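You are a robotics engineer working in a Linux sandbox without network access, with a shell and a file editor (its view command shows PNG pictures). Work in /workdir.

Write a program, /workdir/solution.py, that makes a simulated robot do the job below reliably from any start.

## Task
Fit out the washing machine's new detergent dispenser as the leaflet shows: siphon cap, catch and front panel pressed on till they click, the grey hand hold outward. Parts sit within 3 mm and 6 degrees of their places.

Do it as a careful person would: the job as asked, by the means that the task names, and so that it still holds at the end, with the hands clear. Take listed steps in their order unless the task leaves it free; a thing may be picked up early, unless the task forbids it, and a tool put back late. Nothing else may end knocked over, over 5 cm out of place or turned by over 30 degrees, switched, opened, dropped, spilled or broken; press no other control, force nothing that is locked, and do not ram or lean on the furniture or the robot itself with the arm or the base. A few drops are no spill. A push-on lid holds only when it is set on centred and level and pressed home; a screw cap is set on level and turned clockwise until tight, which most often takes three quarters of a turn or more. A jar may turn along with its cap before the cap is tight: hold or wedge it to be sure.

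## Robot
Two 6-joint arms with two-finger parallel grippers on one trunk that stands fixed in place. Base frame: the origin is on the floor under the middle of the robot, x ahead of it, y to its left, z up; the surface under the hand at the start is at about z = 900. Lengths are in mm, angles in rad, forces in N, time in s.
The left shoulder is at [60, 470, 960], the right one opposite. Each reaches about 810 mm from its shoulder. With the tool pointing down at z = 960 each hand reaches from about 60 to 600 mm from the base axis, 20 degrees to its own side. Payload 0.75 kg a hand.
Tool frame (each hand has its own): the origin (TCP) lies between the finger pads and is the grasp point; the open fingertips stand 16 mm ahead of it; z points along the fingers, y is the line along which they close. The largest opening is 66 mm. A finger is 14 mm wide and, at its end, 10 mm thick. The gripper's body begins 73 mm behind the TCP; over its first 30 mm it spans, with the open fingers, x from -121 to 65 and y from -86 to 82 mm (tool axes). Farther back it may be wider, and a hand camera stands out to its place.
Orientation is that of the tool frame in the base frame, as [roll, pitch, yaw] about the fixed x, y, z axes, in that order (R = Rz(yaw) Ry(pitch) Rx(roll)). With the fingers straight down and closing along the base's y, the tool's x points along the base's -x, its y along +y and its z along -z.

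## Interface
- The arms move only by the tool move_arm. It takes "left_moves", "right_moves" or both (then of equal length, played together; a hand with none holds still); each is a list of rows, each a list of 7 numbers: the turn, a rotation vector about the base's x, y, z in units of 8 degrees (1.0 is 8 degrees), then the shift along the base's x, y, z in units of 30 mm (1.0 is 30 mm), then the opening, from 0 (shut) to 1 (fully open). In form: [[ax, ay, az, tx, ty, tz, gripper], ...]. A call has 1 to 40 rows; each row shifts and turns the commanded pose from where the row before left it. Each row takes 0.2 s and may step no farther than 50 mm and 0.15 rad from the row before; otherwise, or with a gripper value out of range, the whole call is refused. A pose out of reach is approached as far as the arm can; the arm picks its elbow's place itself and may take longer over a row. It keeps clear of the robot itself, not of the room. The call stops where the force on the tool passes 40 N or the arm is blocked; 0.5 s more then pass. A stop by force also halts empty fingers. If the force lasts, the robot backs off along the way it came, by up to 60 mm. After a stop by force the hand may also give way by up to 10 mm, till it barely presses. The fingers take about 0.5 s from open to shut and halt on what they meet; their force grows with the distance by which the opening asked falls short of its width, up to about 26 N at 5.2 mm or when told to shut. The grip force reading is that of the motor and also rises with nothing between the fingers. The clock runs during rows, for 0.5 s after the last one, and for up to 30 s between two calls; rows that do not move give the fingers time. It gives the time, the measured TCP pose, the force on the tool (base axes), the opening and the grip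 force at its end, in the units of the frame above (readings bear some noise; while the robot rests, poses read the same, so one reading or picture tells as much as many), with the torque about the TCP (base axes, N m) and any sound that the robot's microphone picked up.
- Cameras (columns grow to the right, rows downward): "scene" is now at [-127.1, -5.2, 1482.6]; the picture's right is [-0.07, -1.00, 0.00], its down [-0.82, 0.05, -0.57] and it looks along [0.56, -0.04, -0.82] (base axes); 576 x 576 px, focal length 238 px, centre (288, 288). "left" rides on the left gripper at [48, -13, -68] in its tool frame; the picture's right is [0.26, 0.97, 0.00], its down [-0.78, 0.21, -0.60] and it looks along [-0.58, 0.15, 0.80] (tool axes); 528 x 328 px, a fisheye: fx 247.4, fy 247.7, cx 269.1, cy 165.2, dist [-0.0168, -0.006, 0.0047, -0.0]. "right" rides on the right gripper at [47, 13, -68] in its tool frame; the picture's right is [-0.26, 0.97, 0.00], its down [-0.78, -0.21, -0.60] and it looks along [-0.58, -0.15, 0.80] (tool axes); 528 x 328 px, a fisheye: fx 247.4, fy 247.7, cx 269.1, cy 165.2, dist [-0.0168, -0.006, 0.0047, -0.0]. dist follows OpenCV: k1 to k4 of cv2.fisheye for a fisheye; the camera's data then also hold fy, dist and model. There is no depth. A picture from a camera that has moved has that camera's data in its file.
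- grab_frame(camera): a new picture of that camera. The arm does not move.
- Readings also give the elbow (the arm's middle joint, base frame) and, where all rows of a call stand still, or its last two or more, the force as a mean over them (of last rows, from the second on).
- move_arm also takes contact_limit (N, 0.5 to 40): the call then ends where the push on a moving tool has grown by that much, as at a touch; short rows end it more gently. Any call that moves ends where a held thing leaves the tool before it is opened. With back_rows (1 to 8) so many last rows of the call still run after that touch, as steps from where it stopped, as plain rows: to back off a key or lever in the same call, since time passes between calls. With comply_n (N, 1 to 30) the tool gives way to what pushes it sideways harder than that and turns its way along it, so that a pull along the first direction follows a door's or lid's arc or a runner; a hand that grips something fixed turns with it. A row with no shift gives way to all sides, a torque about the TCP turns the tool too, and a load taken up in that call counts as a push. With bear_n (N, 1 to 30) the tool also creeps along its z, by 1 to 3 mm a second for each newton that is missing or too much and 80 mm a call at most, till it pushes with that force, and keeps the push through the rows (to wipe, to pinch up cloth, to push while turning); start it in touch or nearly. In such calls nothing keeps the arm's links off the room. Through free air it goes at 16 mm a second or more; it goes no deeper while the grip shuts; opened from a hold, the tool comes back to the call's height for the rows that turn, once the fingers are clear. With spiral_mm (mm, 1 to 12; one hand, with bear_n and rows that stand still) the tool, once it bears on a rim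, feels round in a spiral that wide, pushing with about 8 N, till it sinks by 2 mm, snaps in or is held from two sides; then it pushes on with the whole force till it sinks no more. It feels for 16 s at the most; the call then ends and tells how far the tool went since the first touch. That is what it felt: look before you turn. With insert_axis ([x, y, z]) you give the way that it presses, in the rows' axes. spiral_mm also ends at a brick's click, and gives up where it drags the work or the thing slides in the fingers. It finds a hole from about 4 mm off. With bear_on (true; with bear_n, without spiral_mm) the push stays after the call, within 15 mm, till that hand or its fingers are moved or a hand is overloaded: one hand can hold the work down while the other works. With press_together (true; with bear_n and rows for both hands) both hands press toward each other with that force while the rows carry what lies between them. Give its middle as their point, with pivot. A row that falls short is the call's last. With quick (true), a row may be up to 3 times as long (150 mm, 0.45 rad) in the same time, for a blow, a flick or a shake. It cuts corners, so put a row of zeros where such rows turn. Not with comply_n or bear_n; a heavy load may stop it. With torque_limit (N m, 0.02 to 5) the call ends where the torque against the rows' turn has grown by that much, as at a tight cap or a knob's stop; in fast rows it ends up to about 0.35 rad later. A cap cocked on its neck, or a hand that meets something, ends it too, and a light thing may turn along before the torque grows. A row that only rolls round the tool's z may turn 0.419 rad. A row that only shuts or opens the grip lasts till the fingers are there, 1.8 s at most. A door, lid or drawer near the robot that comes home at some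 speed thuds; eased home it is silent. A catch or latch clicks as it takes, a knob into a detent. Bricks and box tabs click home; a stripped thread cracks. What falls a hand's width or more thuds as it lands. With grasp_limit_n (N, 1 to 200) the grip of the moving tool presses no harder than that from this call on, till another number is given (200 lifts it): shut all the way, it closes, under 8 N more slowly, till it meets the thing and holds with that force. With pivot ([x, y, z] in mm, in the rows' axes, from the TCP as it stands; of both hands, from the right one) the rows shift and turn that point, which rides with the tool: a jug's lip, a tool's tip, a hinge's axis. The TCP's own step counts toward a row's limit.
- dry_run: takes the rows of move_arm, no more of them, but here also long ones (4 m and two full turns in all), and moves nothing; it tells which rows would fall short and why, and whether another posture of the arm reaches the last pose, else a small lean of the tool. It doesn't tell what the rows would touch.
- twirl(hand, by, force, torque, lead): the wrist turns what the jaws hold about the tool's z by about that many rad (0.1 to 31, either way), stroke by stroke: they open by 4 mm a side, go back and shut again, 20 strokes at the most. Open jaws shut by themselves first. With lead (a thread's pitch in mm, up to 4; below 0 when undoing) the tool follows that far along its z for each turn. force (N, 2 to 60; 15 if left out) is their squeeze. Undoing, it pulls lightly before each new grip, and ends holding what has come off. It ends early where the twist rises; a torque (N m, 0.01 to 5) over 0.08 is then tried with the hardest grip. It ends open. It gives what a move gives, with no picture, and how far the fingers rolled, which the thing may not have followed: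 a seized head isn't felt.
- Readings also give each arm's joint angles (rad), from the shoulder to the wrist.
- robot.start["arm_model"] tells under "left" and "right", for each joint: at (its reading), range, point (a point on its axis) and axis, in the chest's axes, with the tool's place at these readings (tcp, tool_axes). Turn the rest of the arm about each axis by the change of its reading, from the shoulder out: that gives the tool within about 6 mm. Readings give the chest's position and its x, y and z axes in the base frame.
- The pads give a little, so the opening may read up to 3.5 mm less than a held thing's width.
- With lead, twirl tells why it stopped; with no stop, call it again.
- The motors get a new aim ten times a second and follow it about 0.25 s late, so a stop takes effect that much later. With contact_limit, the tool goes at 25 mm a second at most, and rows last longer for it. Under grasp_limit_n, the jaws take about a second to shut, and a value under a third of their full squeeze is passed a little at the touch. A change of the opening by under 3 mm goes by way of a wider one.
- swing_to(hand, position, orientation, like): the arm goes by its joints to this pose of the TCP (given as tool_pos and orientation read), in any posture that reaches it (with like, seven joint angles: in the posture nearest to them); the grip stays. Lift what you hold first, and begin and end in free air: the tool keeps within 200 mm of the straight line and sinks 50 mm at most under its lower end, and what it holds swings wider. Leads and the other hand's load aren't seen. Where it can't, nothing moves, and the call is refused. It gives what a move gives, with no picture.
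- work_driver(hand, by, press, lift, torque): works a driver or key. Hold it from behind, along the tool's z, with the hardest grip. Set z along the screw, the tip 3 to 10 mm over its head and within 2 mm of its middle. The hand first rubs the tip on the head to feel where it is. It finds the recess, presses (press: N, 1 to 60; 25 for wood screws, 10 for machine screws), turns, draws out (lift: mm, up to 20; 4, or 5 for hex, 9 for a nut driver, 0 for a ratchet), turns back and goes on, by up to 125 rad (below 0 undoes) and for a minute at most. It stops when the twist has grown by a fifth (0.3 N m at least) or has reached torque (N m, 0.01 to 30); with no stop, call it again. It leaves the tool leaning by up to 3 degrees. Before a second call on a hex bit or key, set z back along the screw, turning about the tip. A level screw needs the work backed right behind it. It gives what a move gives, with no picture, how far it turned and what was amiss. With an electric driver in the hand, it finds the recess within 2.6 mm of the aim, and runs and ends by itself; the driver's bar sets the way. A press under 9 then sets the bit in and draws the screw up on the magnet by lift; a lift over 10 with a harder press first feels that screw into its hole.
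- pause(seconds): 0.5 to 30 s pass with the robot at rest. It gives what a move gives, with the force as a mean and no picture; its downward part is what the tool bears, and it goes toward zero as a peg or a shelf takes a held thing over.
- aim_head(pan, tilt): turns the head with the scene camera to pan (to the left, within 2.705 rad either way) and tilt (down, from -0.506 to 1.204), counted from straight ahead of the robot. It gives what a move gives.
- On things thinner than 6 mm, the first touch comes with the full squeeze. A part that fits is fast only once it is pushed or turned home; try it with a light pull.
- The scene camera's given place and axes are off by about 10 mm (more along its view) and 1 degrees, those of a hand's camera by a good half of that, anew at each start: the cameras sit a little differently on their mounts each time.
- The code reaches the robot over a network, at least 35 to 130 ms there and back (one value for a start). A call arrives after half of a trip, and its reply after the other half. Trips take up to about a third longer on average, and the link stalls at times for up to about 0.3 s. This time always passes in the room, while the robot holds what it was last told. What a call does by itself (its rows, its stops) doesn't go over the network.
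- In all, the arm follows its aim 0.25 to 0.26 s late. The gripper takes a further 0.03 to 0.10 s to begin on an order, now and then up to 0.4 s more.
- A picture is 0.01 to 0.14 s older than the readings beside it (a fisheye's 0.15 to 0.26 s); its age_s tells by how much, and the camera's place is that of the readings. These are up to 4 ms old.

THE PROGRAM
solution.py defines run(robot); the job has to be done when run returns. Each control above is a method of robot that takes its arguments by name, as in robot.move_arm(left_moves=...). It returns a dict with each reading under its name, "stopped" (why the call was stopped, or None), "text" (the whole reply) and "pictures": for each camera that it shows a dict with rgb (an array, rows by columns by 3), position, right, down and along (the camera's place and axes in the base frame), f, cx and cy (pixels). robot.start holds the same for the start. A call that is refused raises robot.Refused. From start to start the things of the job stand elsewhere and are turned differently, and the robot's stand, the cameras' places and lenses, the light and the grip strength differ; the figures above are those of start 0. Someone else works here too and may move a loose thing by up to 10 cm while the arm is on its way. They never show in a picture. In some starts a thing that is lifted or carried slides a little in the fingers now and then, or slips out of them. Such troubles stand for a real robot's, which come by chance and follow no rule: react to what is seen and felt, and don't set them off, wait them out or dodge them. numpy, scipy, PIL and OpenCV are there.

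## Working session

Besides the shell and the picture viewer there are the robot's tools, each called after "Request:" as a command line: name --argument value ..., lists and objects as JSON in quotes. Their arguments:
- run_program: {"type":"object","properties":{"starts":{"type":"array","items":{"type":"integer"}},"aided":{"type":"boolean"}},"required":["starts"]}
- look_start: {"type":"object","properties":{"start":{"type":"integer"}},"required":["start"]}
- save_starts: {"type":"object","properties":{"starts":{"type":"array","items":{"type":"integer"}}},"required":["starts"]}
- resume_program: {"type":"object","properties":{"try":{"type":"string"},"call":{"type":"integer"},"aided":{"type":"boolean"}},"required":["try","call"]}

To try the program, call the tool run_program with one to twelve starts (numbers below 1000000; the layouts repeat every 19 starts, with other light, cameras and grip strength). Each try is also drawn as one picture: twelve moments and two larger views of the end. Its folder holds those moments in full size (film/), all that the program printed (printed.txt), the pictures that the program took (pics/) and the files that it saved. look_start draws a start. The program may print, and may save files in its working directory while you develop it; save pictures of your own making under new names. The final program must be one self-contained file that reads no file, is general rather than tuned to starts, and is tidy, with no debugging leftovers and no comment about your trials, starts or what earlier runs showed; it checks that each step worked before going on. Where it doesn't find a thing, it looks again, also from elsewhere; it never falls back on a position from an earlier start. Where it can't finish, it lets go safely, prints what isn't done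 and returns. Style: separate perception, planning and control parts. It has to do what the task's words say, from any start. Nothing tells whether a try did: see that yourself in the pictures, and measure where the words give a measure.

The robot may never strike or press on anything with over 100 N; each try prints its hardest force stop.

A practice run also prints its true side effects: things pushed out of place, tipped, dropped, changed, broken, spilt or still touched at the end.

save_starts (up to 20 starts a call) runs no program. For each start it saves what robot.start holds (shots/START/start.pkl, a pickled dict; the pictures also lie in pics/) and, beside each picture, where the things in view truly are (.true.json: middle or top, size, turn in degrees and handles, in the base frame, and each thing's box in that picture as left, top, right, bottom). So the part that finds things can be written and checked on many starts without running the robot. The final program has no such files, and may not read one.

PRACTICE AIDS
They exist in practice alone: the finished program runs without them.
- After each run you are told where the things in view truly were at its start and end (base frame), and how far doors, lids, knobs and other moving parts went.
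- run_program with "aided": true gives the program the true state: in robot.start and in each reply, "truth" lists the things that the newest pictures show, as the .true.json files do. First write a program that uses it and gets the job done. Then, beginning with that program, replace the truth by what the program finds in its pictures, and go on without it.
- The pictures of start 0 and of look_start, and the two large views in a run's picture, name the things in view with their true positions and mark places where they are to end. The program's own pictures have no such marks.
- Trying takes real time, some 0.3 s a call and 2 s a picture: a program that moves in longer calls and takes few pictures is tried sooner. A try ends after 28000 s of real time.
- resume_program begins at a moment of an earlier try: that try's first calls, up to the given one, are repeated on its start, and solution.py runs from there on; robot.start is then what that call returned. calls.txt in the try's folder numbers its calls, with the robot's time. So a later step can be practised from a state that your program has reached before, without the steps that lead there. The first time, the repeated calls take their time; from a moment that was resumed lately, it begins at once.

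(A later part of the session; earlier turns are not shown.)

```bash
cd /workdir; cat src/g_motion.py src/l_job.py
```

```text
# =============================================================================
# Planning: free room, ways and viewpoints
# =============================================================================
CLUTTER_MARGIN = 12.0  # on top of the margin kept from the job's own things
ARM_MARGIN = 25.0
WAY_MARGIN = 15.0


def gaps_to(kind, place, balls):
    """How far each ball stays from a thing at a place."""
    points, radii = apply(inverse(place), balls[..., :3]), balls[..., 3]
    distance = length(points - np.clip(points, *kind.shape.bounds))
    near = distance - radii < 20
    distance[near] = kind.shape.distance(points[near])
    return distance - radii


class Obstacles:
    """All that a hand must keep clear of, as it stands now."""

    def __init__(self, world, counter, hand, without=(), other_arm=True):
        self.counter, self.hand = counter, hand
        self.held = [kind for kind, thing in world.things.items() if thing.parent == hand]
        self.things = {kind: world.place(kind) for kind in world.things
                       if kind not in (*self.held, *without)}
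        self.tool_balls = np.vstack([hand_balls(world.opening[hand])] + [
            carried(world.local(kind), kind.shape.balls) for kind in self.held])
        other = OTHER[hand]
        self.arm = np.zeros((0, 4))
        if other_arm:
            self.keep_from(other, world.tool(other), world.opening[other])

    def keep_from(self, hand, tool, opening):
        self.arm = np.vstack([self.arm, arm_balls(hand, joints_for(hand, tool), hand_balls(opening))])

    def gaps(self, balls):
        """For each obstacle, how far sets of balls stay from it."""
        middles, radii = balls[..., :3], balls[..., 3]
        over = np.maximum(middles[..., 2] - COUNTER, self.counter.edge - 30 - middles[..., 0])
        gaps = {"counter": over - radii,
                "clutter": self.counter.distance(middles) - radii - CLUTTER_MARGIN}
        gaps.update({kind: gaps_to(kind, place, balls) for kind, place in self.things.items()})
        if len(self.arm):
            apart = length(middles[..., None, :] - self.arm[:, :3]) - self.arm[:, 3]
            gaps["arm"] = apart.min(-1) - radii - ARM_MARGIN
        return {obstacle: gap.min(-1) for obstacle, gap in gaps.items()}

    def clearance(self, joints):
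        """How far the arm and its load stay from everything, for each set of joint angles."""
        return np.min(list(self.gaps(arm_balls(self.hand, joints, self.tool_balls)).values()), 0)


def drawn_in(hand, joints, radius=130.0, height=1120.0):
    """The arm drawn back near its shoulder, with the same swing and roll and the tool down."""
    tool = pose(SHOULDER[hand] * (1, 1, 0) + about(Z, joints[0]) @ (radius, 0, height),
                about(Z, joints[0]) @ DOWN)
    return np.r_[joints_for(hand, tool)[:5], joints[5]]


def parked(hand, joints):
    return drawn_in(hand, np.r_[-0.35 if hand == "right" else 0, 0, 0, 0, 0, joints[5]])


def overhead(hand, tool, rise):
    """Joint angles with the tool so much higher, and nearer to the shoulder if it must be."""
    inward = unit((SHOULDER[hand] - tool[:3, 3]) * (1, 1, 0))
    joints = joints_for(hand, shifted(tool, rise * Z + np.arange(0, 120, 10)[:, None] * inward))
    return joints[np.argmax(joints[:, 2] > min(0.9, joints_for(hand, tool)[2]) - 0.05)]


def joint_line(start, end, pace=0.04):
    return np.linspace(start, end, 2 + int((np.abs(end - start) * (1, 1, 1, 0.5, 0.5, 0.25)).max() / pace))


def find_way(obstacles, start, goal):
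    """Corners of a short clear way in joint space from start to goal, or None."""
    hand, ends = obstacles.hand, np.array([start, goal])
    margin = min(WAY_MARGIN, obstacles.clearance(ends).min() - 1)
    stops = [start, goal]
    for end in ends:
        tool = tool_at(hand, end)
        stops += [joints_for(hand, shifted(tool, rise * Z)) for rise in (35, 80)]
        stops += [end + lift * np.array([0, -1, 0.4, 0, 0.3, 0]) for lift in (0.15, 0.4)]
        stops += [drawn_in(hand, end, radius) for radius in (130, 300)]
    stops = np.array(stops[:2] + [stop for stop in stops[2:] if room_in(stop) > -0.05
                                  and obstacles.clearance(stop) > margin])
    costs = 0.1 + length((stops[:, None] - stops) * (1, 1, 1, 0.4, 0.4, 0.2))
    checked = set()
    while True:
        before = dijkstra(costs, indices=0, return_predecessors=True)[1]
        if before[1] < 0:
            return None
        way = [1]
        while way[0]:
            way.insert(0, before[way[0]])
        for leg in set(zip(way, way[1:])) - checked:
            checked.add(leg)
            if obstacles.clearance(joint_line(*stops[list(leg)])).min() < margin:
                costs[leg] = np.inf
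                break
        else:
            return stops[way]


def viewpoints(world, hand, target, distances, rises):
    """Tool poses in reach from which a hand's camera has the target in view."""
    bearing, rise, distance, lean, aside = (a.ravel() for a in np.meshgrid(
        np.arange(-180, 180, 15) * DEG, np.array(rises) * DEG, distances,
        np.array([-20, 0, 20, 40, 60]) * DEG, np.array([-25, 0, 25]) * DEG))
    sight = (about(Z, bearing) @ about(Y, rise))[..., 0]
    rotation = about(Z, bearing + aside) @ about(Y, -lean) @ DOWN
    eyes = target - sight * distance[:, None]
    tools = pose(eyes - rotation @ world.mount[hand][:3, 3], rotation)
    seen = apply(inverse(tools @ world.mount[hand]), target)
    off_middle = length(seen[:, :2] / seen[:, 2:] / (0.7, 0.4))
    room = room_in(joints_for(hand, tools))
    keep = (room > 0.1) & (seen[:, 2] > 0) & (off_middle < 1)
    return tools[keep], (0.3 * off_middle ** 2 + 0.03 / room)[keep]


def find_view(world, obstacles, points, distances, rises, margin=WAY_MARGIN):
    """The way to a clear pose from which a hand sees these points best, or None."""
    hand = obstacles.hand
    start = joints_for(hand, world.tool(hand))
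    tools, costs = viewpoints(world, hand, points.mean(0), distances, rises)
    joints = joints_for(hand, tools)
    eyes = apply(tools, world.mount[hand][:3, 3])
    costs += 0.1 * length(joints - start)
    clear = np.flatnonzero(obstacles.clearance(joints) > margin)
    best = clear[np.argsort(costs[clear])][:60]
    for index in best:
        costs[index] += 4 * world.hidden(hand, eyes[index], points, None, tools[index]).mean()
    ways = (find_way(obstacles, start, joints[index]) for index in best[np.argsort(costs[best])][:6])
    return next((way for way in ways if way is not None), None)


# =============================================================================
# Control: the job
# =============================================================================
MOST_MOVES = 30


def run(robot):
    world = World(robot.start)
    arms = Arms(robot, world)
    eyes = Eyes(robot, world, arms)
    hands = Hands(world, arms, eyes)
    eyes.draw_back()
    parts, planner = list(PARTS), None
    for _ in range(MOST_MOVES):
        try:
            if not parts or not eyes.find_all():
                break
            planner = planner or Planner(world, eyes.counter.edge)
            move = planner.next_move(eyes.counter, parts)
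            if move is None:
                break
            say('MOVE', move.kind, move.hand, 'fits' if move.fits else '', move.goal[:2, 3], round(yaw_of(move.goal) / DEG), 'lean', round(np.arccos(-move.grip[2, 2]) / DEG))
            hands.carry_out(move)
            if move.fits:
                parts.remove(move.kind)
        except Setback as setback:
            print(f"Setback: {setback}.")
    for hand in HANDS:
        eyes.park(hand)
    print("Not fitted: " + ", ".join(map(str, parts)) + "." if parts else "All parts are fitted.")
```

```bash
cd /workdir; cat src/a_geometry.py src/b_robot.py src/c_things.py
```

```text
"""Fit out a detergent dispenser with its flap, siphon cap, cover, catch and front panel.

Lengths are in mm and angles in rad. A pose is a 4 x 4 matrix, in the base frame
unless its name says otherwise; a step is a shift and a rotation vector. The file
has four parts: geometry, perception, planning and control.
"""
import functools
import itertools
import re
from dataclasses import dataclass

import cv2
import numpy as np
from scipy.ndimage import distance_transform_edt
from scipy.sparse.csgraph import dijkstra
from scipy.spatial import ConvexHull
from scipy.spatial.transform import Rotation

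# =============================================================================
# Geometry: poses and shapes
# =============================================================================
X, Y, Z = np.eye(3)
DEG = np.pi / 180
COUNTER = 900.0


def turn(vector):
    return cv2.Rodrigues(np.asarray(vector, float))[0]


def pose(position=(0, 0, 0), rotation=np.eye(3)):
    position = np.asarray(position, float)
    result = np.zeros(np.broadcast_shapes(position.shape[:-1], rotation.shape[:-2]) + (4, 4))
    result[..., :3, :3], result[..., :3, 3], result[..., 3, 3] = rotation, position, 1
    return result


def about(axis, angle):
    """Rotation matrices about a unit axis, for any array of angles."""
    angle = np.asarray(angle, float)[..., None, None]
    cross = np.cross(np.eye(3), axis)
    return np.eye(3) + np.sin(angle) * cross + (1 - np.cos(angle)) * (cross @ cross)


def on_counter(x, y, yaw):
    x, y, yaw = np.broadcast_arrays(x, y, yaw)
    return pose(np.stack([x, y, np.full(x.shape, COUNTER)], -1), about(Z, yaw))


def inverse(frame):
    back = np.swapaxes(frame[..., :3, :3], -1, -2)
    return pose(-(back @ frame[..., :3, 3:])[..., 0], back)


def apply(frame, points):
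    """Points (a single one, or rows of them) carried by one frame or by many."""
    points = np.asarray(points, float)
    origin = frame[..., :3, 3] if points.ndim == 1 else frame[..., None, :3, 3]
    return points @ np.swapaxes(frame[..., :3, :3], -1, -2) + origin


def nudged(frame, step):
    """The frame shifted by step[:3] and turned about its own origin by step[3:]."""
    return pose(frame[:3, 3] + step[:3], turn(step[3:]) @ frame[:3, :3])


def step_between(start, end):
    rotation = Rotation.from_matrix(end[:3, :3] @ start[:3, :3].T)
    return np.r_[end[:3, 3] - start[:3, 3], rotation.as_rotvec()]


def between(start, end, count):
    """So many poses on the straight way from start to end, both included."""
    step = step_between(start, end)
    return np.array([nudged(start, step * share) for share in np.linspace(0, 1, count)])


def shifted(frame, shift):
    return pose(frame[..., :3, 3] + shift, frame[..., :3, :3])


def yaw_of(frame):
    return np.arctan2(frame[..., 1, 0], frame[..., 0, 0])


def wrapped(angle):
    return (angle + np.pi) % (2 * np.pi) - np.pi


def length(vectors):
    return np.sqrt((vectors * vectors).sum(-1))


def unit(vectors):
    return vectors / (length(vectors)[..., None] + 1e-12)


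def spread(shift, angle):
    """Covariance of a pose from the standard deviations of its shift and turn."""
    return np.diag(np.r_[np.broadcast_to(shift, 3), np.broadcast_to(angle, 3)] ** 2)


def levered_spread(covariance, lever):
    """The covariance of a pose that rides at the end of a lever on a pose with this one."""
    carry = np.eye(6)
    carry[:3, 3:] = np.cross(lever, np.eye(3))
    return carry @ covariance @ carry.T


def turned_spread(covariance, frame):
    both = np.kron(np.eye(2), frame[:3, :3])
    return both @ covariance @ both.T


@dataclass
class Edges:
    """Points on the outlines of a shape, as one eye sees them."""
    point: np.ndarray
    tangent: np.ndarray
    inward: np.ndarray
    outermost: np.ndarray  # nothing of the shape lies behind it
    of_top: np.ndarray  # it bounds a face that looks up

    def __len__(self):
        return len(self.point)

    def __getitem__(self, chosen):
        return Edges(*(column[chosen] for column in vars(self).values()))


class Shape:
    """A union of boxes (x0, x1, y0, y1, z0, z1, rounding) and upright
    cylinders (x, y, radius, z0, z1, rounding)."""

    def __init__(self, boxes=(), cylinders=(), spacing=1.5):
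        self.boxes = np.array(boxes, float).reshape(-1, 7)
        self.cylinders = np.array(cylinders, float).reshape(-1, 6)
        self.spacing = spacing
        self.low, self.high = self.boxes[:, 0:6:2], self.boxes[:, 1:6:2]
        rows = [edge for box in self.boxes for edge in self._box_edges(box)]
        rows += [edge for cylinder in self.cylinders for edge in self._rims(cylinder)]
        point, tangent, first, second, rounding = (np.concatenate(a) for a in zip(*rows))
        keep = np.all([self.distance(point + 0.3 * (a * first + b * second)) > 0
                       for a, b in ((1, -1), (-1, 1), (1, 1))], axis=0)
        self.point, self.tangent, self.first, self.second, self.rounding = (
            a[keep] for a in (point, tangent, first, second, rounding))
        self.bounds = np.array([self.point.min(0), self.point.max(0)])
        self.middle = self.bounds.mean(0)
        self.radius = length(self.bounds[1] - self.middle)
        self.corners = np.array(list(itertools.product(*self.bounds.T)))
        self.outline = self.point[ConvexHull(self.point).vertices]
        self.balls = np.pad(self.samples(int(12 + self.radius / 2)), ((0, 0), (0, 1)))

    def _stations(self, start, end):
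        count = max(1, round((end - start) / self.spacing))
        return start + (np.arange(count) + 0.5) * (end - start) / count

    def _box_edges(self, box):
        limits, rounding = box[:6].reshape(3, 2), box[6]
        for along, (a, b) in enumerate(((1, 2), (2, 0), (0, 1))):
            stations = self._stations(limits[along, 0] + rounding, limits[along, 1] - rounding)
            for i, j in itertools.product((0, 1), repeat=2):
                point = np.zeros((len(stations), 3))
                point[:, along], point[:, a], point[:, b] = stations, limits[a, i], limits[b, j]
                axes = np.eye(3)[[along, a, b]] * [[1], [2 * i - 1], [2 * j - 1]]
                yield (point, *(np.tile(axis, (len(point), 1)) for axis in axes),
                       np.full(len(point), rounding))

    def _rims(self, cylinder):
        x, y, radius, bottom, top, rounding = cylinder
        angle = self._stations(0, 2 * np.pi * radius) / radius
        outward = np.c_[np.cos(angle), np.sin(angle), 0 * angle]
        for height, side in ((bottom, -1), (top, 1)):
            yield (outward * radius + (x, y, height), np.cross(Z, outward), outward,
                   np.tile(side * Z, (len(angle), 1)), np.full(len(angle), rounding))

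    def samples(self, count, inset=0.0):
        """So many points on the edges, far apart, drawn into the shape by inset."""
        chosen, gap = [], length(self.point - self.middle)
        for _ in range(count):
            chosen.append(gap.argmax())
            distance = length(self.point - self.point[chosen[-1]])
            gap = np.minimum(gap, distance) if len(chosen) > 1 else distance
        return (self.point - inset * (self.first + self.second))[chosen]

    def distance(self, points):
        """How far the points lie outside the shape (below zero inside)."""
        points = points[:, None]
        x, y, radius, bottom, top, _ = self.cylinders.T
        radial = np.hypot(points[..., 0] - x, points[..., 1] - y) - radius
        axial = np.maximum(bottom - points[..., 2], points[..., 2] - top)
        beyond = np.concatenate([np.maximum(self.low - points, points - self.high),
                                 np.stack([radial, axial, np.full_like(axial, -1e3)], -1)], 1)
        return (length(np.maximum(beyond, 0)) + np.minimum(beyond.max(-1), 0)).min(1)

    def crosses(self, starts, ends, margin=0.0):
        """Which of the straight lines from starts to ends pass through the shape."""
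        ray = ends - starts
        ray[np.abs(ray) < 1e-9] = 1e-9
        a = (self.low - margin - starts[:, None]) / ray[:, None]
        b = (self.high + margin - starts[:, None]) / ray[:, None]
        enter, leave = np.minimum(a, b).max(-1), np.maximum(a, b).min(-1)
        crossed = (np.maximum(enter, 0) < np.minimum(leave, 1)).any(1)
        for x, y, radius, bottom, top, _ in self.cylinders:
            offset, flat = starts[:, :2] - (x, y), ray[:, :2]
            caps = (np.array([bottom - margin, top + margin]) - starts[:, 2:]) / ray[:, 2:]
            first, last = np.maximum(caps.min(1), 0), np.minimum(caps.max(1), 1)
            nearest = np.clip(-(offset * flat).sum(1) / (flat * flat).sum(1), first, last)
            crossed |= (first < last) & (length(offset + nearest[:, None] * flat) < radius + margin)
        return crossed

    def _outlines(self, eye):
        """All outlines for an eye, hidden ones too, and beside each a point just outside."""
        sight = unit(eye - self.point)
        faces_1, faces_2 = (sight * self.first).sum(1) > 0, (sight * self.second).sum(1) > 0
        corner = self.first + self.second
        across = unit(np.cross(self.tangent, sight))
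        across *= np.sign((across * corner).sum(1))[:, None]
        of_top = np.where(faces_1, self.first[:, 2], self.second[:, 2]) > 0.5
        columns = (self.point + self.rounding[:, None] * (across - corner), self.tangent, -across,
                   of_top, self.point + 0.2 * across)
        rows = [[column[faces_1 != faces_2] for column in columns]]
        for x, y, radius, bottom, top, rounding in self.cylinders:
            height = self._stations(bottom + rounding, top - rounding)[:, None]
            bearing = np.arctan2(eye[1] - y, eye[0] - x)
            opening = np.arccos(min(1, radius / np.hypot(eye[0] - x, eye[1] - y)))
            for angle in (bearing - opening, bearing + opening):
                outward = np.array([np.cos(angle), np.sin(angle), 0]) + 0 * height
                side = outward * radius + (x, y, 0) + height * Z
                rows.append((side, Z + 0 * side, -outward, np.zeros(len(side), bool),
                             side + 0.2 * outward))
        return [np.concatenate(column) for column in zip(*rows)]

    def edges_from(self, eye):
        point, tangent, inward, of_top, beside = self._outlines(eye)
        behind = beside + unit(beside - eye) * 2 * self.radius
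        edges = Edges(point, tangent, inward, ~self.crosses(beside, behind), of_top)
        return edges[~self.crosses(beside, eye + 0 * beside)]


class Hull:
    """The convex hull of some points."""

    def __init__(self, points):
        self.planes = np.unique(ConvexHull(points).equations.round(5), axis=0)

    def crosses(self, starts, ends, margin=0.0):
        normal, offset = self.planes[:, :3].T, self.planes[:, 3]
        outside, rate = starts @ normal + offset - margin, (ends - starts) @ normal
        reach = -outside / np.where(np.abs(rate) < 1e-9, 1e-9, rate)
        enter = np.where(rate < 0, reach, 0).max(1)
        return np.maximum(enter, 0) < np.minimum(np.where(rate >= 0, reach, 1).min(1), 1)


# =============================================================================
# Geometry: the robot
# =============================================================================
HANDS = ("left", "right")
OTHER = {"left": "right", "right": "left"}
SHOULDER = {"left": np.array([60.0, 470.0, 960.0]), "right": np.array([60.0, -470.0, 960.0])}
UPPER_ARM, FOREARM, HAND_LENGTH = np.array([60.0, 0.0, 300.0]), 300.0, 200.0
JOINT_LOW = np.array([-1.6, -1.2, 0.50, -1.5, 0.30, -2.85])
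JOINT_HIGH = np.array([1.6, 1.15, 2.85, 1.5, 2.10, 2.85])
FULLY_OPEN = 66.0
DOWN = np.diag([-1.0, 1.0, -1.0])
TIP_X = 2.7  # the middle of the fingertips, along the tool's x
PAD = np.array([2.0, 0.0, 9.0])  # where the fingers hold, in the tool frame


def chain(hand, joints):
    """Tool pose, elbow and wrist for one set of joint angles or for many."""
    q = np.moveaxis(np.asarray(joints, float), -1, 0)
    swing = about(Z, q[0])
    elbow = SHOULDER[hand] + swing @ about(Y, q[1]) @ UPPER_ARM
    forearm = swing @ about(Y, q[1] + q[2])
    wrist = elbow + forearm[..., 2] * FOREARM
    rotation = forearm @ about(Z, q[3]) @ about(Y, q[4]) @ about(Z, q[5])
    return pose(wrist + rotation[..., 2] * HAND_LENGTH, rotation), elbow, wrist


def tool_at(hand, joints):
    return chain(hand, joints)[0]


def joints_for(hand, tool):
    """Elbow-up joint angles; for a pose out of reach the arm comes out straight."""
    wrist = tool[..., :3, 3] - tool[..., :3, 2] * HAND_LENGTH - SHOULDER[hand]
    upper, kink = length(UPPER_ARM), np.arctan2(UPPER_ARM[0], UPPER_ARM[2])
    cosine = (length(wrist) ** 2 - upper ** 2 - FOREARM ** 2) / (2 * upper * FOREARM)
    bend = np.arccos(np.clip(cosine, -1, 1))
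    swing = np.arctan2(wrist[..., 1], wrist[..., 0])
    pitch = (np.arctan2(length(wrist[..., :2]), wrist[..., 2])
             - np.arctan2(FOREARM * np.sin(bend), upper + FOREARM * np.cos(bend)))
    rest = about(Y, -pitch - bend) @ about(Z, -swing) @ tool[..., :3, :3]
    return np.stack([swing, pitch - kink, bend + kink,
                     np.arctan2(rest[..., 1, 2], rest[..., 0, 2]),
                     np.arccos(np.clip(rest[..., 2, 2], -1, 1)),
                     np.arctan2(rest[..., 2, 1], -rest[..., 2, 0])], -1)


def room_in(joints):
    """How far the joint nearest to the end of its working range is from it."""
    return np.minimum(joints - JOINT_LOW, JOINT_HIGH - joints).min(-1)


def jacobian(hand, joints):
    tools = tool_at(hand, joints + 1e-5 * np.eye(7, 6, -1))
    return np.array([step_between(tools[0], tool) for tool in tools[1:]]).T / 1e-5


def nod_step(hand, tool, rise):
    """The change of the joint angles by which the shoulder alone raises the tool so much."""
    return np.eye(6)[1] * rise / jacobian(hand, joints_for(hand, tool))[2, 1]


def _finger_hulls():
    """One finger, with y counted outward from its pad."""
    wedge = [(x, y, 16) for x in (-4.85, 4.85) for y in (0, 2.3)]
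    wedge += [(17, 5.4, -40), (16.3, 25, -39), (-26, 5.9, -45), (-26, 22, -45)]
    root = [(x, y, z) for x, z in ((17, -39), (-26, -44), (-33, -66), (17, -76), (-33, -76))
            for y in (0.097 * (16 - z), 27)]
    knuckle = [(14.5 + 10.5 * np.cos(a), y, 10.5 * np.sin(a) - 52)
               for a in np.arange(12) * np.pi / 6 for y in (6, 26.5)]
    return [Hull(np.array(points) + TIP_X * X) for points in (wedge, root, knuckle)]


FINGER = _finger_hulls()
HAND_BODY = Shape([(-45, 32, -88, 88, -108, -75, 0), (-123, -30, -30, 30, -130, -90, 0)],
                  [(0, 0, 42, -240, -100, 0)], spacing=20)


def hand_hides(points, eye, opening, margin, body=True):
    """Which points a hand hides from an eye, all in its tool frame."""
    eye = eye + 0 * points
    hidden = HAND_BODY.crosses(points, eye, margin) if body else np.zeros(len(points), bool)
    for side, hull in itertools.product((-1, 1), FINGER):
        ends = [a * (1, side, 1) - opening / 2 * Y for a in (points, eye)]
        hidden |= hull.crosses(*ends, margin)
    return hidden


def finger_edges(opening):
    """The outlines of both fingers that their own camera sees."""
    rows = []
    for side in (-1, 1):
        corners = np.array([(4.85, 0, 16), (-4.85, 0, 16), (-26.06, 5.75, -45),
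                            (4.85, 2.3, 16), (13.3, 19.09, -24.5)])
        corners = (corners + (TIP_X, opening / 2, 0)) * (1, side, 1)
        for a, b, inward, count in ((0, 1, -Z, 10), (3, 4, -side * Y, 40), (1, 2, X, 40)):
            share = (np.arange(count)[:, None] + 0.5) / count
            along = corners[b] - corners[a]
            rows.append((corners[a] + share * along, unit(along) + 0 * share, inward + 0 * share,
                         np.ones(count, bool), np.zeros(count, bool)))
    return Edges(*(np.concatenate(column) for column in zip(*rows)))


def hand_balls(opening):
    """Balls (x, y, z, radius) that fill a hand, in its tool frame."""
    balls = []
    for z, radius in ((11, 5), (3, 5), (-5, 6), (-14, 7), (-26, 9), (-40, 12), (-58, 14)):
        front, back = max(7, 4.85 + 0.22 * (16 - z)), min(-7, -4.85 - 0.35 * (16 - z))
        y = opening / 2 + max(radius, 2.3 + 0.41 * (16 - max(z, -42)) - radius * 0.9)
        balls += [(x + TIP_X, side * y, z, radius) for side in (-1, 1)
                  for x in np.linspace(back + radius, front - radius, 2)]
    balls += [(x, y, -92, 22) for x in (-24, 12) for y in np.linspace(-68, 68, 5)]
    balls += [(46, 0, -90, 22), (-62, 0, -108, 28), (-98, 0, -108, 28)]
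    balls += [(0, 0, z, 44) for z in (-135, -170, -205)]
    return np.array(balls, float)


def carried(frame, balls):
    """Balls (x, y, z, radius) carried by one frame or by many."""
    middles = apply(frame, balls[:, :3])
    return np.concatenate([middles, balls[:, 3:] + 0 * middles[..., :1]], -1)


def arm_balls(hand, joints, tool_balls):
    """Balls that fill an arm and what its tool carries, for each set of joint angles."""
    tool, elbow, wrist = chain(hand, joints)
    links = np.stack([a + (b - a) * share for a, b in ((SHOULDER[hand], elbow), (elbow, wrist))
                      for share in (0.3, 0.45, 0.6, 0.8, 1.0)], -2)
    links = np.concatenate([links, np.full(links.shape[:-1] + (1,), 42.0)], -1)
    return np.concatenate([carried(tool, tool_balls), links], -2)


# =============================================================================
# Geometry: the things of the job
# =============================================================================
@dataclass(frozen=True, eq=False)
class Kind:
    """What is known of a thing beforehand. Its frame stands on the middle of its foot."""
    name: str
    colour: str
    shape: Shape
    holds: tuple = ()  # places for the pads: x, y, z and the way they close, in degrees from x
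    width: float = 0.0  # between the pads
    turns: tuple = (0, 180)  # turns about its z, in degrees, that leave it the same
    seat: tuple = None  # its place in the dispenser's frame
    entry: float = 0.0  # how far over its seat it first meets the dispenser
    clicks: bool = False
    rest: float = 0.0  # how far over the counter it waits

    def __repr__(self):
        return self.name


def _dispenser_shape():
    boxes = [(-92, 118, -70, 70, 0.8, 4, 0), (-118, -91, -50, 50, 0.8, 6, 0)]
    boxes += [(x, x + 3.2, -70, 70, 1, 46, 0.5) for x in (-92, 114.8)]
    boxes += [(-92, 118, y, y + 3.2, 1, 46, 0.5) for y in (-70, -14, 36.9, 66.8)]
    # Guide ribs for the flap, end ribs and ledges for the cover.
    boxes += [(x, x + 3, y, y + 7, 2, 44.8, 0) for x in (27.8, 35.1) for y in (-68.3, -19.4)]
    boxes += [(x, x + 2.5, y, y + 5, 2, 44.8, 0) for x in (-75.5, 9.2) for y in (-12, 33)]
    boxes += [(-74, 10, y, y + 4.8, 2, 34, 0) for y in (-12, 33.2)]
    # Block and post for the catch, tongue for the panel.
    boxes += [(77, 99, 39, 69, 2, 40, 0), (82, 94, 49.5, 57.5, 30, 51, 1.3),
              (-111, -105, -30, 30, 2, 35.5, 1.1)]
    return Shape(boxes, [(81, 13.4, 5.1, 2, 40.5, 1.7), (81, 13.4, 9.5, 2, 10, 0)], spacing=2.5)


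DISPENSER = Kind(
    "dispenser", "white", _dispenser_shape(), turns=(0,), width=3,
    holds=(*((x, -68.5, 38, 90) for x in (-55, -15, 60, 98)), (60, -12.5, 38, 90), (98, -12.5, 38, 90),
           *((x, 68.5, 38, 90) for x in (-55, -5, 45)), (-90.5, -40, 38, 0), (116.5, -40, 38, 0)))
FLAP = Kind(
    "flap", "blue", Shape([(-1.6, 1.6, -25.8, 25.8, 0, 40.2, 0.3), (-4.9, 4.9, -13.7, 13.7, 39.7, 60, 1.6)]),
    holds=((0, 0, 50, 0),), width=10, seat=(33, -40.3, 4), entry=42, rest=6)
CAP = Kind(
    "siphon cap", "blue", Shape(cylinders=[(0, 0, 9.6, 0, 52.3, 3)]),
    holds=((0, 0, 41, 0),), width=18.7, turns=tuple(range(0, 360, 30)),
    seat=(81, 13.5, 10), entry=30.5, clicks=True)
COVER = Kind(
    "cover", "purple", Shape([(-40.2, 40.2, -23.3, 23.3, 0, 4.3, 0.3), (-15.2, 15.2, -5, 5, 1, 27.7, 1.5)]),
    holds=((0, 0, 17, 90),), width=10, seat=(-32, 13.4, 34), entry=12)
CATCH = Kind(
    "catch", "green", Shape([(-10, 10, -8.3, 8.3, 0, 18.3, 0.3), (-17, 17, -8.2, 8.2, 18, 22.4, 1)]),
    holds=((0, 0, 16, 90),), width=17, seat=(88, 53.5, 40), entry=11, clicks=True)
PANEL = Kind(
    "front panel", "white", Shape([(-9.5, 9.5, -80, 80, 0, 67.7, 0.7), (-16.5, -8, -49, 49, 44, 60, 2.5)],
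                                  spacing=2.5),
    holds=((-3.5, 0, 53, 0),), width=26, turns=(0,), seat=(-108, 0, 6), entry=29.5, clicks=True)
STAND = Kind(
    "flap stand", "white", Shape([(-22, 22, -35, 35, 0, 6, 0.5), (2, 5, -29, 29, 1, 22, 0.3),
                                  (-5, -2, -29, 29, 1, 22, 0.3)]))
PARTS = (FLAP, CAP, COVER, CATCH, PANEL)  # in the leaflet's order
KINDS = (DISPENSER, PANEL, COVER, CATCH, CAP, FLAP)  # the plainest to see first
```

```bash
cd /workdir; cat src/i_arms.py src/j_skills.py src/k_hands.py
```

```text
# =============================================================================
# Control: the arms
# =============================================================================
FRICTION = np.array([2.6, 17.5, 6.3, 2.1, 3.1, 3.7]) * 1e-3  # how far each joint trails its command
DEAD_BAND = np.array([1, 4, 2.5, 2, 2, 5]) * 1e-3  # a joint that is off by less is left alone
STIFFNESS = np.array([60, 135, 230, 20, 45, 10]) * 1e3  # N mm for each rad
MOST_SAG = 0.05
ROW_SHIFT, ROW_TURN, MOST_ROWS = 30.0, 8 * DEG, 40


class Setback(Exception):
    """A step did not go as planned; the job goes on from a fresh look."""


class Arms:
    """Moves the soft arms, commanding each joint ahead by what its friction will hold back."""

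    def __init__(self, robot, world):
        self.robot, self.world = robot, world
        self.command = dict(world.reading)
        self.sag = {hand: np.zeros(6) for hand in HANDS}
        self.grip = {hand: min(1.0, world.opening[hand] / FULLY_OPEN) for hand in HANDS}
        self.latched = False  # the last that was heard of a part was its click, not a pop

    def joints(self, hand):
        return joints_for(hand, self.world.reading[hand])

    def has_lost(self, hand):
        """Whether the fingers have shut further than the thing that they held allows."""
        kind = self.world.held_by(hand)
        return kind is not None and self.grip[hand] == 0 and self.world.opening[hand] < kind.width / 2

    def _call(self, hand, steps):
        rows = [[*map(float, np.r_[step[3:] / ROW_TURN, step[:3] / ROW_SHIFT]), self.grip[hand]]
                for step in steps]
        reply = self.reply = self.robot.move_arm(**{f"{hand}_moves": rows})
        self.world.feel(reply)
        for sound in re.findall(r"snap|click|pop", "".join(re.findall(r"heard:.*", reply["text"]))):
            self.latched = sound != "pop"
        went = not reply["stopped"] and "out of reach" not in reply["text"]
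        self.command[hand] = (functools.reduce(nudged, steps, self.command[hand]) if went
                              else tool_at(hand, self.joints(hand) + self.sag[hand]))
        if self.has_lost(hand):
            raise Setback(f"the {self.world.held_by(hand)} has slipped out")
        return went

    def drive(self, hand, aims, pace):
        """Command these joint angles in turn, at so many mm a row; False if it was stopped."""
        start, steps = joints_for(hand, self.command[hand]), []
        for aim in aims:
            tools = tool_at(hand, np.linspace(start, aim, 9))
            longest = np.max([(length(step[:3]) / pace, length(step[3:]) / min(0.13, pace / 150))
                              for step in map(step_between, tools, tools[1:])])
            tools = tool_at(hand, np.linspace(start, aim, 2 + int(8 * longest)))
            steps += map(step_between, tools, tools[1:])
            start = aim
        steps.append(np.zeros(6))
        return all(self._call(hand, steps[first:first + MOST_ROWS])
                   for first in range(0, len(steps), MOST_ROWS))

    def follow(self, hand, way, pace=35.0, free=True):
        """Go through joint angles, given as the arm reads them. In free air, what the arm
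        then misses is put down to its sag."""
        start = now = self.joints(hand)
        if room_in(np.array(way)).min() < min(room_in(start), 0) - 0.15:
            raise Setback(f"the {hand} hand can't reach there")
        sag, aims = self.sag[hand], []
        lead = np.clip(joints_for(hand, self.command[hand]) - now - sag, -FRICTION, FRICTION)
        for joints in way:
            goes = np.abs(joints - now) > DEAD_BAND
            lead = np.where(goes, FRICTION * np.sign(joints - now), lead)
            now = np.where(goes, joints, now)
            aims.append(now + lead + sag)
        if not self.drive(hand, aims, pace):
            raise Setback(f"the {hand} hand was stopped")
        if free:
            missed = (now - self.joints(hand)) * (now != start)
            share = 0.3 + 0.7 * ramp(np.abs(missed), 0.005, 0.015)
            self.sag[hand] = np.clip(sag + share * missed, -MOST_SAG, MOST_SAG)

    def travel(self, hand, way, pace=35.0):
        """Go along a planned way of true joint angles."""
        self.follow(hand, way[1:] - self.world.belief["joints", hand], pace)

    def move(self, hand, tools, pace=15.0, free=True):
        """Bring the tool truly through these poses, on straight lines."""
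        start, way = self.world.tool(hand), []
        for tool in tools:
            way += list(between(start, tool, 2 + int(length(tool[:3, 3] - start[:3, 3]) / 20))[1:])
            start = tool
        self.follow(hand, [joints_for(hand, self.world.reading_for(hand, tool)) for tool in way],
                    pace, free)

    def rise(self, hand, height):
        self.move(hand, [shifted(self.world.tool(hand), height * Z)], pace=8.0)

    def miss(self, hand, goal, point=PAD):
        """How far a point that rides with the tool is from its goal, sideways and in height,
        and by what angle the tool is off."""
        tool = self.world.tool(hand)
        shift = apply(tool, point) - apply(goal, point)
        return length(shift[:2]), abs(shift[2]), length(step_between(goal, tool)[3:])

    def settle(self, hand, goal, sideways, height, point=PAD, tries=8):
        """Move to a pose and correct till the tool rests there; False if it stays well off."""
        for _ in range(tries):
            if np.less(self.miss(hand, goal, point), (sideways, height, DEG)).all():
                return True
            self.move(hand, [goal], pace=10.0)
        return np.less(self.miss(hand, goal, point), (sideways + 2.5, height + 2, 2 * DEG)).all()

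    def nod(self, hand, rise):
        """Raise or lower the tool by the shoulder alone. Friction holds the other joints
        still, so it strays less than in any other move, and it meets things softly."""
        step = nod_step(hand, self.world.tool(hand), rise)
        aim = self.joints(hand) + self.sag[hand] + step + FRICTION * np.sign(step)
        if not self.drive(hand, [aim], pace=6.0):
            raise Setback(f"the {hand} hand was stopped")

    def push(self, hand, force):
        """Command each joint so far beyond where it is that the tool pushes down with this
        force; False if it was stopped."""
        joints = self.joints(hand)
        bend = -force * jacobian(hand, joints)[2] / STIFFNESS
        lead = bend + FRICTION * np.tanh(bend / FRICTION)
        return self.drive(hand, [joints + self.sag[hand] + lead], pace=8.0)

    def open_to(self, hand, opening):
        self.grip[hand] = float(np.clip(opening / FULLY_OPEN, 0, 1))
        self._call(hand, [np.zeros(6)] * 3)


# =============================================================================
# Control: looking
# =============================================================================
class Eyes:
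    """Takes the pictures, and moves arms and head for them."""

    def __init__(self, robot, world, arms):
        self.robot, self.world, self.arms = robot, world, arms
        self.overview, self.counter = None, None

    def picture(self, camera):
        return self.world.develop(camera, self.robot.grab_frame(camera=camera)["pictures"][camera])

    def obstacles(self, hand, **options):
        return Obstacles(self.world, self.counter, hand, **options)

    def go(self, hand, joints, pace=35.0):
        """Travel to true joint angles by a clear way."""
        way = find_way(self.obstacles(hand), joints_for(hand, self.world.tool(hand)), joints)
        if way is None:
            raise Setback(f"the {hand} hand found no clear way")
        self.arms.travel(hand, way, pace)

    def park(self, hand):
        goal = parked(hand, self.arms.joints(hand))
        if length(goal - self.arms.joints(hand)) > 0.15:
            self.go(hand, goal)

    def draw_back(self):
        """Draw both arms straight back from where they start, and face the counter."""
        for hand in HANDS:
            self.world.develop(hand, self.robot.start["pictures"][hand])
        for hand in HANDS:
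            joints = self.arms.joints(hand)
            self.arms.follow(hand, [drawn_in(hand, joints), parked(hand, joints)])
        self.world.feel(self.robot.aim_head(pan=0.0, tilt=0.85))

    def look_over(self):
        """Look for what is missing with the head's camera, and map the counter."""
        if self.counter is not None:
            for hand in HANDS:
                self.park(hand)
        world, self.overview = self.world, self.picture("scene")
        for kind in KINDS:
            if kind in world.lost:
                world.find(self.overview, kind)
        self.counter = Counter(world, self.overview)

    def look(self, hand):
        """Take a picture with a hand and update every loose thing that it shows."""
        world, picture = self.world, self.picture(hand)
        for kind in KINDS:
            if kind in world.lost:
                world.find(picture, kind)
            elif world.things[kind].parent is None and world.in_sight(picture, kind) > 0.5:
                world.locate(picture, kind)

    def confirm(self, hand, *kinds):
        """Look closely at things that should be about where they are believed to be."""
        world, picture = self.world, self.picture(hand)
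        for kind in kinds:
            if not world.track(picture, kind):
                world.things[kind].seen = 0
                raise Setback(f"the {kind} is not where it was")

    def view(self, points, distances, rises, margin=40):
        """Look at these points with the nearer hand, if it can get there."""
        hand = min(HANDS, key=lambda hand: length(points.mean(0) - SHOULDER[hand]))
        way = find_view(self.world, self.obstacles(hand), points, distances, rises, margin)
        if way is None:
            self.park(OTHER[hand])
            way = find_view(self.world, self.obstacles(hand), points, distances, rises, margin)
        if way is not None:
            self.arms.travel(hand, way)
            self.look(hand)

    def survey(self):
        """Look closely at every thing that was not yet seen so where it now stands."""
        world = self.world
        rough = {kind: world.place(kind) for kind, thing in world.things.items()
                 if kind in KINDS and kind not in world.lost and not (thing.seen or thing.parent)}
        for kind in rough:
            for rises in ((55, 65), (40, 75), (30, 45)):
                if not world.things[kind].seen:
                    self.view(apply(world.place(kind), kind.shape.balls[:, :3]), (200, 240, 280), rises)
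            if not world.things[kind].seen:
                world.forget(kind)
        if rough and not self.overview.used:
            world.adjust_scene(self.overview, rough)
        self.overview.used = True
        self.counter = Counter(world, self.overview)

    def sweep(self, y):
        """Look from high up at a strip of the counter."""
        xs = self.counter.edge + np.array([60, 260])
        self.view(np.array([(x, y + aside, COUNTER) for x in xs for aside in (-80, 80)]),
                  (300, 350), (55, 70), margin=70)

    def find_all(self):
        """See to it that the place of every thing is known; False if one can't be found."""
        searches = [self.look_over] * 2 + [functools.partial(self.sweep, y) for y in range(250, -800, -200)]
        for search in searches:
            if self.overview is not None:
                self.survey()
            if not self.world.lost:
                return True
            search()
        return False


# =============================================================================
# Control: handling
# =============================================================================
# Where to aim beside the seat at each try: a spiral, from its middle outward.
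ENTRY_AIMS = [0.55 * np.sqrt(count) * about(Z, 2.4 * count)[:, 0] for count in range(24)]
ENTRY_HOVER, ENTRY_DEPTH = 4.5, 9.0  # over and under the rim of a part's guides
PRESSES = (7, 11, 15, 20, 25)
LIGHT_PUSH = 2.5
SAFE_HEIGHT = COUNTER + 110


class Hands:
    """Takes things, and draws them along, sets them down or fits them."""

    def __init__(self, world, arms, eyes):
        self.world, self.arms, self.eyes = world, arms, eyes

    def carry_out(self, move):
        hand, kind = move.hand, move.kind
        self.eyes.park(OTHER[hand])
        try:
            if self.world.held_by(hand) is not kind:
                self.take(move)
                if kind is not DISPENSER:
                    self.arms.rise(hand, HOVER)
                    self.eyes.confirm(hand, kind)
            (self.drag if kind is DISPENSER else self.fit if move.fits else self.set_down)(move)
        except Setback as setback:
            say('setback', setback)
            self.get_clear(move)
            raise

    def get_clear(self, move):
        """After a setback, raise the hand. It keeps hold of a part, unless that is in its guides."""
        world, arms, hand, kind = self.world, self.arms, move.hand, move.kind
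        if arms.has_lost(hand):
            world.forget(kind)
        if world.held_by(hand) is None:
            arms.open_to(hand, kind.width + SLACK)
        elif kind is DISPENSER or move.fits and self._has_entered(move):
            self.let_go(move)
        tool = world.tool(hand)
        rise = SAFE_HEIGHT - tool[2, 3]
        if rise > 0:
            arms.travel(hand, np.array([overhead(hand, tool, height)
                                        for height in (0, min(HOVER, rise), rise)]), pace=15.0)

    def take(self, move):
        """Come down on a thing, looking at it on the way, and shut the fingers on it."""
        world, arms, hand, kind = self.world, self.arms, move.hand, move.kind
        planned = tool = world.place(kind) @ move.grip
        arms.open_to(hand, kind.width + SLACK)
        for rise in (75, HOVER):
            self.eyes.go(hand, overhead(hand, tool, rise))
            self.eyes.confirm(hand, kind)
            tool = world.place(kind) @ move.grip
            if length(step_between(planned, tool) * (1, 1, 1, 100, 100, 100)) > 35:
                raise Setback(f"the {kind} has been moved")
        arms.settle(hand, shifted(tool, 20 * Z), sideways=2.0, height=4.0)
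        self.grasp(move)

    def grasp(self, move):
        world, arms, hand, kind = self.world, self.arms, move.hand, move.kind
        if not arms.settle(hand, world.place(kind) @ move.grip, sideways=1.4, height=1.6):
            raise Setback(f"the hand did not get to the {kind}")
        self.eyes.confirm(hand, kind)
        arms.open_to(hand, 0)
        say('closed', world.opening[hand], arms.reply[f'{hand}_gripper_force'])
        if abs(world.opening[hand] + 0.7 - kind.width) > min(3, kind.width / 2):
            world.things[kind].seen = 0
            raise Setback(f"the fingers did not close on the {kind}")
        world.attach(kind, hand, move.grip)

    def let_go(self, move):
        """Open the fingers, still pushing lightly so that they lift nothing, and rise."""
        hand, arms = move.hand, self.arms
        arms.push(hand, LIGHT_PUSH if move.fits else 0)
        arms.open_to(hand, move.kind.width + RELEASE)
        self.world.detach(move.kind, move.goal if move.fits else None)
        arms.rise(hand, HOVER)

    def drag(self, move):
        world, hand = self.world, move.hand
        way = slide(world.place(DISPENSER), move.goal)
        tools = shifted(way @ inverse(world.local(DISPENSER)), -1.5 * Z)
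        self.arms.move(hand, tools[1:], pace=12.0, free=False)
        self.let_go(move)
        self.eyes.confirm(hand, DISPENSER)

    def set_down(self, move):
        world, hand, kind = self.world, move.hand, move.kind
        self.eyes.go(hand, overhead(hand, move.goal @ inverse(world.local(kind)), HOVER), pace=25.0)
        self.eyes.confirm(hand, kind)
        tool = move.goal @ inverse(world.local(kind))
        self.arms.settle(hand, shifted(tool, 8 * Z), sideways=3.0, height=2.5)
        self.arms.nod(hand, COUNTER - 4 - world.place(kind)[2, 3])
        self.let_go(move)
        self.eyes.confirm(hand, kind)

    # ---- Fitting
    def _over_seat(self, move, rise):
        """The tool's pose with the held part so far over its seat."""
        return (self.world.place(DISPENSER) @ shifted(move.goal, rise * Z)
                @ inverse(self.world.local(move.kind)))

    def _off_seat(self, move):
        """How far the part is from its seat: sideways, in height and by what angle."""
        world = self.world
        step = step_between(world.place(DISPENSER) @ move.goal, world.place(move.kind))
        return length(step[:2]), step[2], length(step[3:5] if move.kind is CAP else step[3:])

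    def _has_entered(self, move):
        aside, over, _ = self._off_seat(move)
        return aside < 10 and over < move.kind.entry - 0.65 * ENTRY_DEPTH

    def tell(self, move, what):
        world = self.world
        e = step_between(move.goal, inverse(world.place(DISPENSER)) @ world.place(move.kind)) * K6
        say(what, e, 'F', np.array(self.arms.reply[f'{move.hand}_contact_force']), world.opening[move.hand])

    def fit(self, move):
        hand, kind = move.hand, move.kind
        self.eyes.go(hand, overhead(hand, self._over_seat(move, kind.entry), 35), pace=25.0)
        self.eyes.confirm(hand, kind, DISPENSER)
        if strain(hand, self._over_seat(move, 0), kind.entry + 14) == np.inf:
            raise Setback(f"the {kind} can't reach its seat as it is held")
        self.arms.settle(hand, self._over_seat(move, kind.entry + 14), sideways=3.0, height=3.0)
        if not any(self.enter(move, aim) for aim in ENTRY_AIMS):
            raise Setback(f"the {kind} does not go in")
        for again in range(3):
            if again:
                self.grasp(move)
            self.press_home(move)
            self.let_go(move)
            if self.sits_right(move):
                return
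        raise Setback(f"the {kind} does not sit right")

    def enter(self, move, aim):
        """Bring the part just over its guides and lower it into them. If it stops on their
        rim, lift it off again and give False."""
        world, arms, hand, kind = self.world, self.arms, move.hand, move.kind
        for looks in range(5):
            self.eyes.confirm(hand, kind, DISPENSER)
            level = shifted(self._over_seat(move, kind.entry - 2), aim)
            hover = tool_at(hand, joints_for(hand, level) + nod_step(hand, level, ENTRY_HOVER + 2))
            foot = world.local(kind)[:3, 3]
            if np.less(arms.miss(hand, hover, foot), (1.0 + 0.1 * looks, 2.5, DEG)).all():
                break
            arms.settle(hand, hover, sideways=0.8, height=2.0, point=foot)
        self.tell(move, 'aligned')
        arms.nod(hand, kind.entry - ENTRY_DEPTH - self._off_seat(move)[1])
        self.tell(move, f'IN {kind}' if self._has_entered(move) else f'JAM {kind}')
        world.loosen(DISPENSER, TOUCHED_DOUBT)
        if self._has_entered(move):
            return True
        arms.nod(hand, kind.entry + ENTRY_HOVER - self._off_seat(move)[1])
        return False

    def press_home(self, move):
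        """Slide the part down its guides, and push harder and harder till it is home."""
        world, arms, hand, kind = self.world, self.arms, move.hand, move.kind
        arms.latched = False
        aside = (world.place(kind) - world.place(DISPENSER) @ move.goal)[:3, 3] * (1, 1, 0)
        arms.move(hand, [shifted(self._over_seat(move, -2), aside)], pace=4.0, free=False)
        self.tell(move, 'down')
        for force in PRESSES if kind.clicks else PRESSES[:2]:
            home = arms.latched if kind.clicks else self._off_seat(move)[1] < 1.5
            if home or not arms.push(hand, force):
                break
            self.tell(move, f'push {force}')

    def sits_right(self, move):
        """Whether the part that was let go is seen in its seat, and has clicked if it must."""
        self.eyes.confirm(move.hand, DISPENSER, move.kind)
        self.tell(move, f'SEATED {move.kind} {self.arms.latched}')
        aside, over, angle = self._off_seat(move)
        if move.kind.clicks:
            return self.arms.latched
        return aside < 3 and over < 3 and angle < 5 * DEG
```

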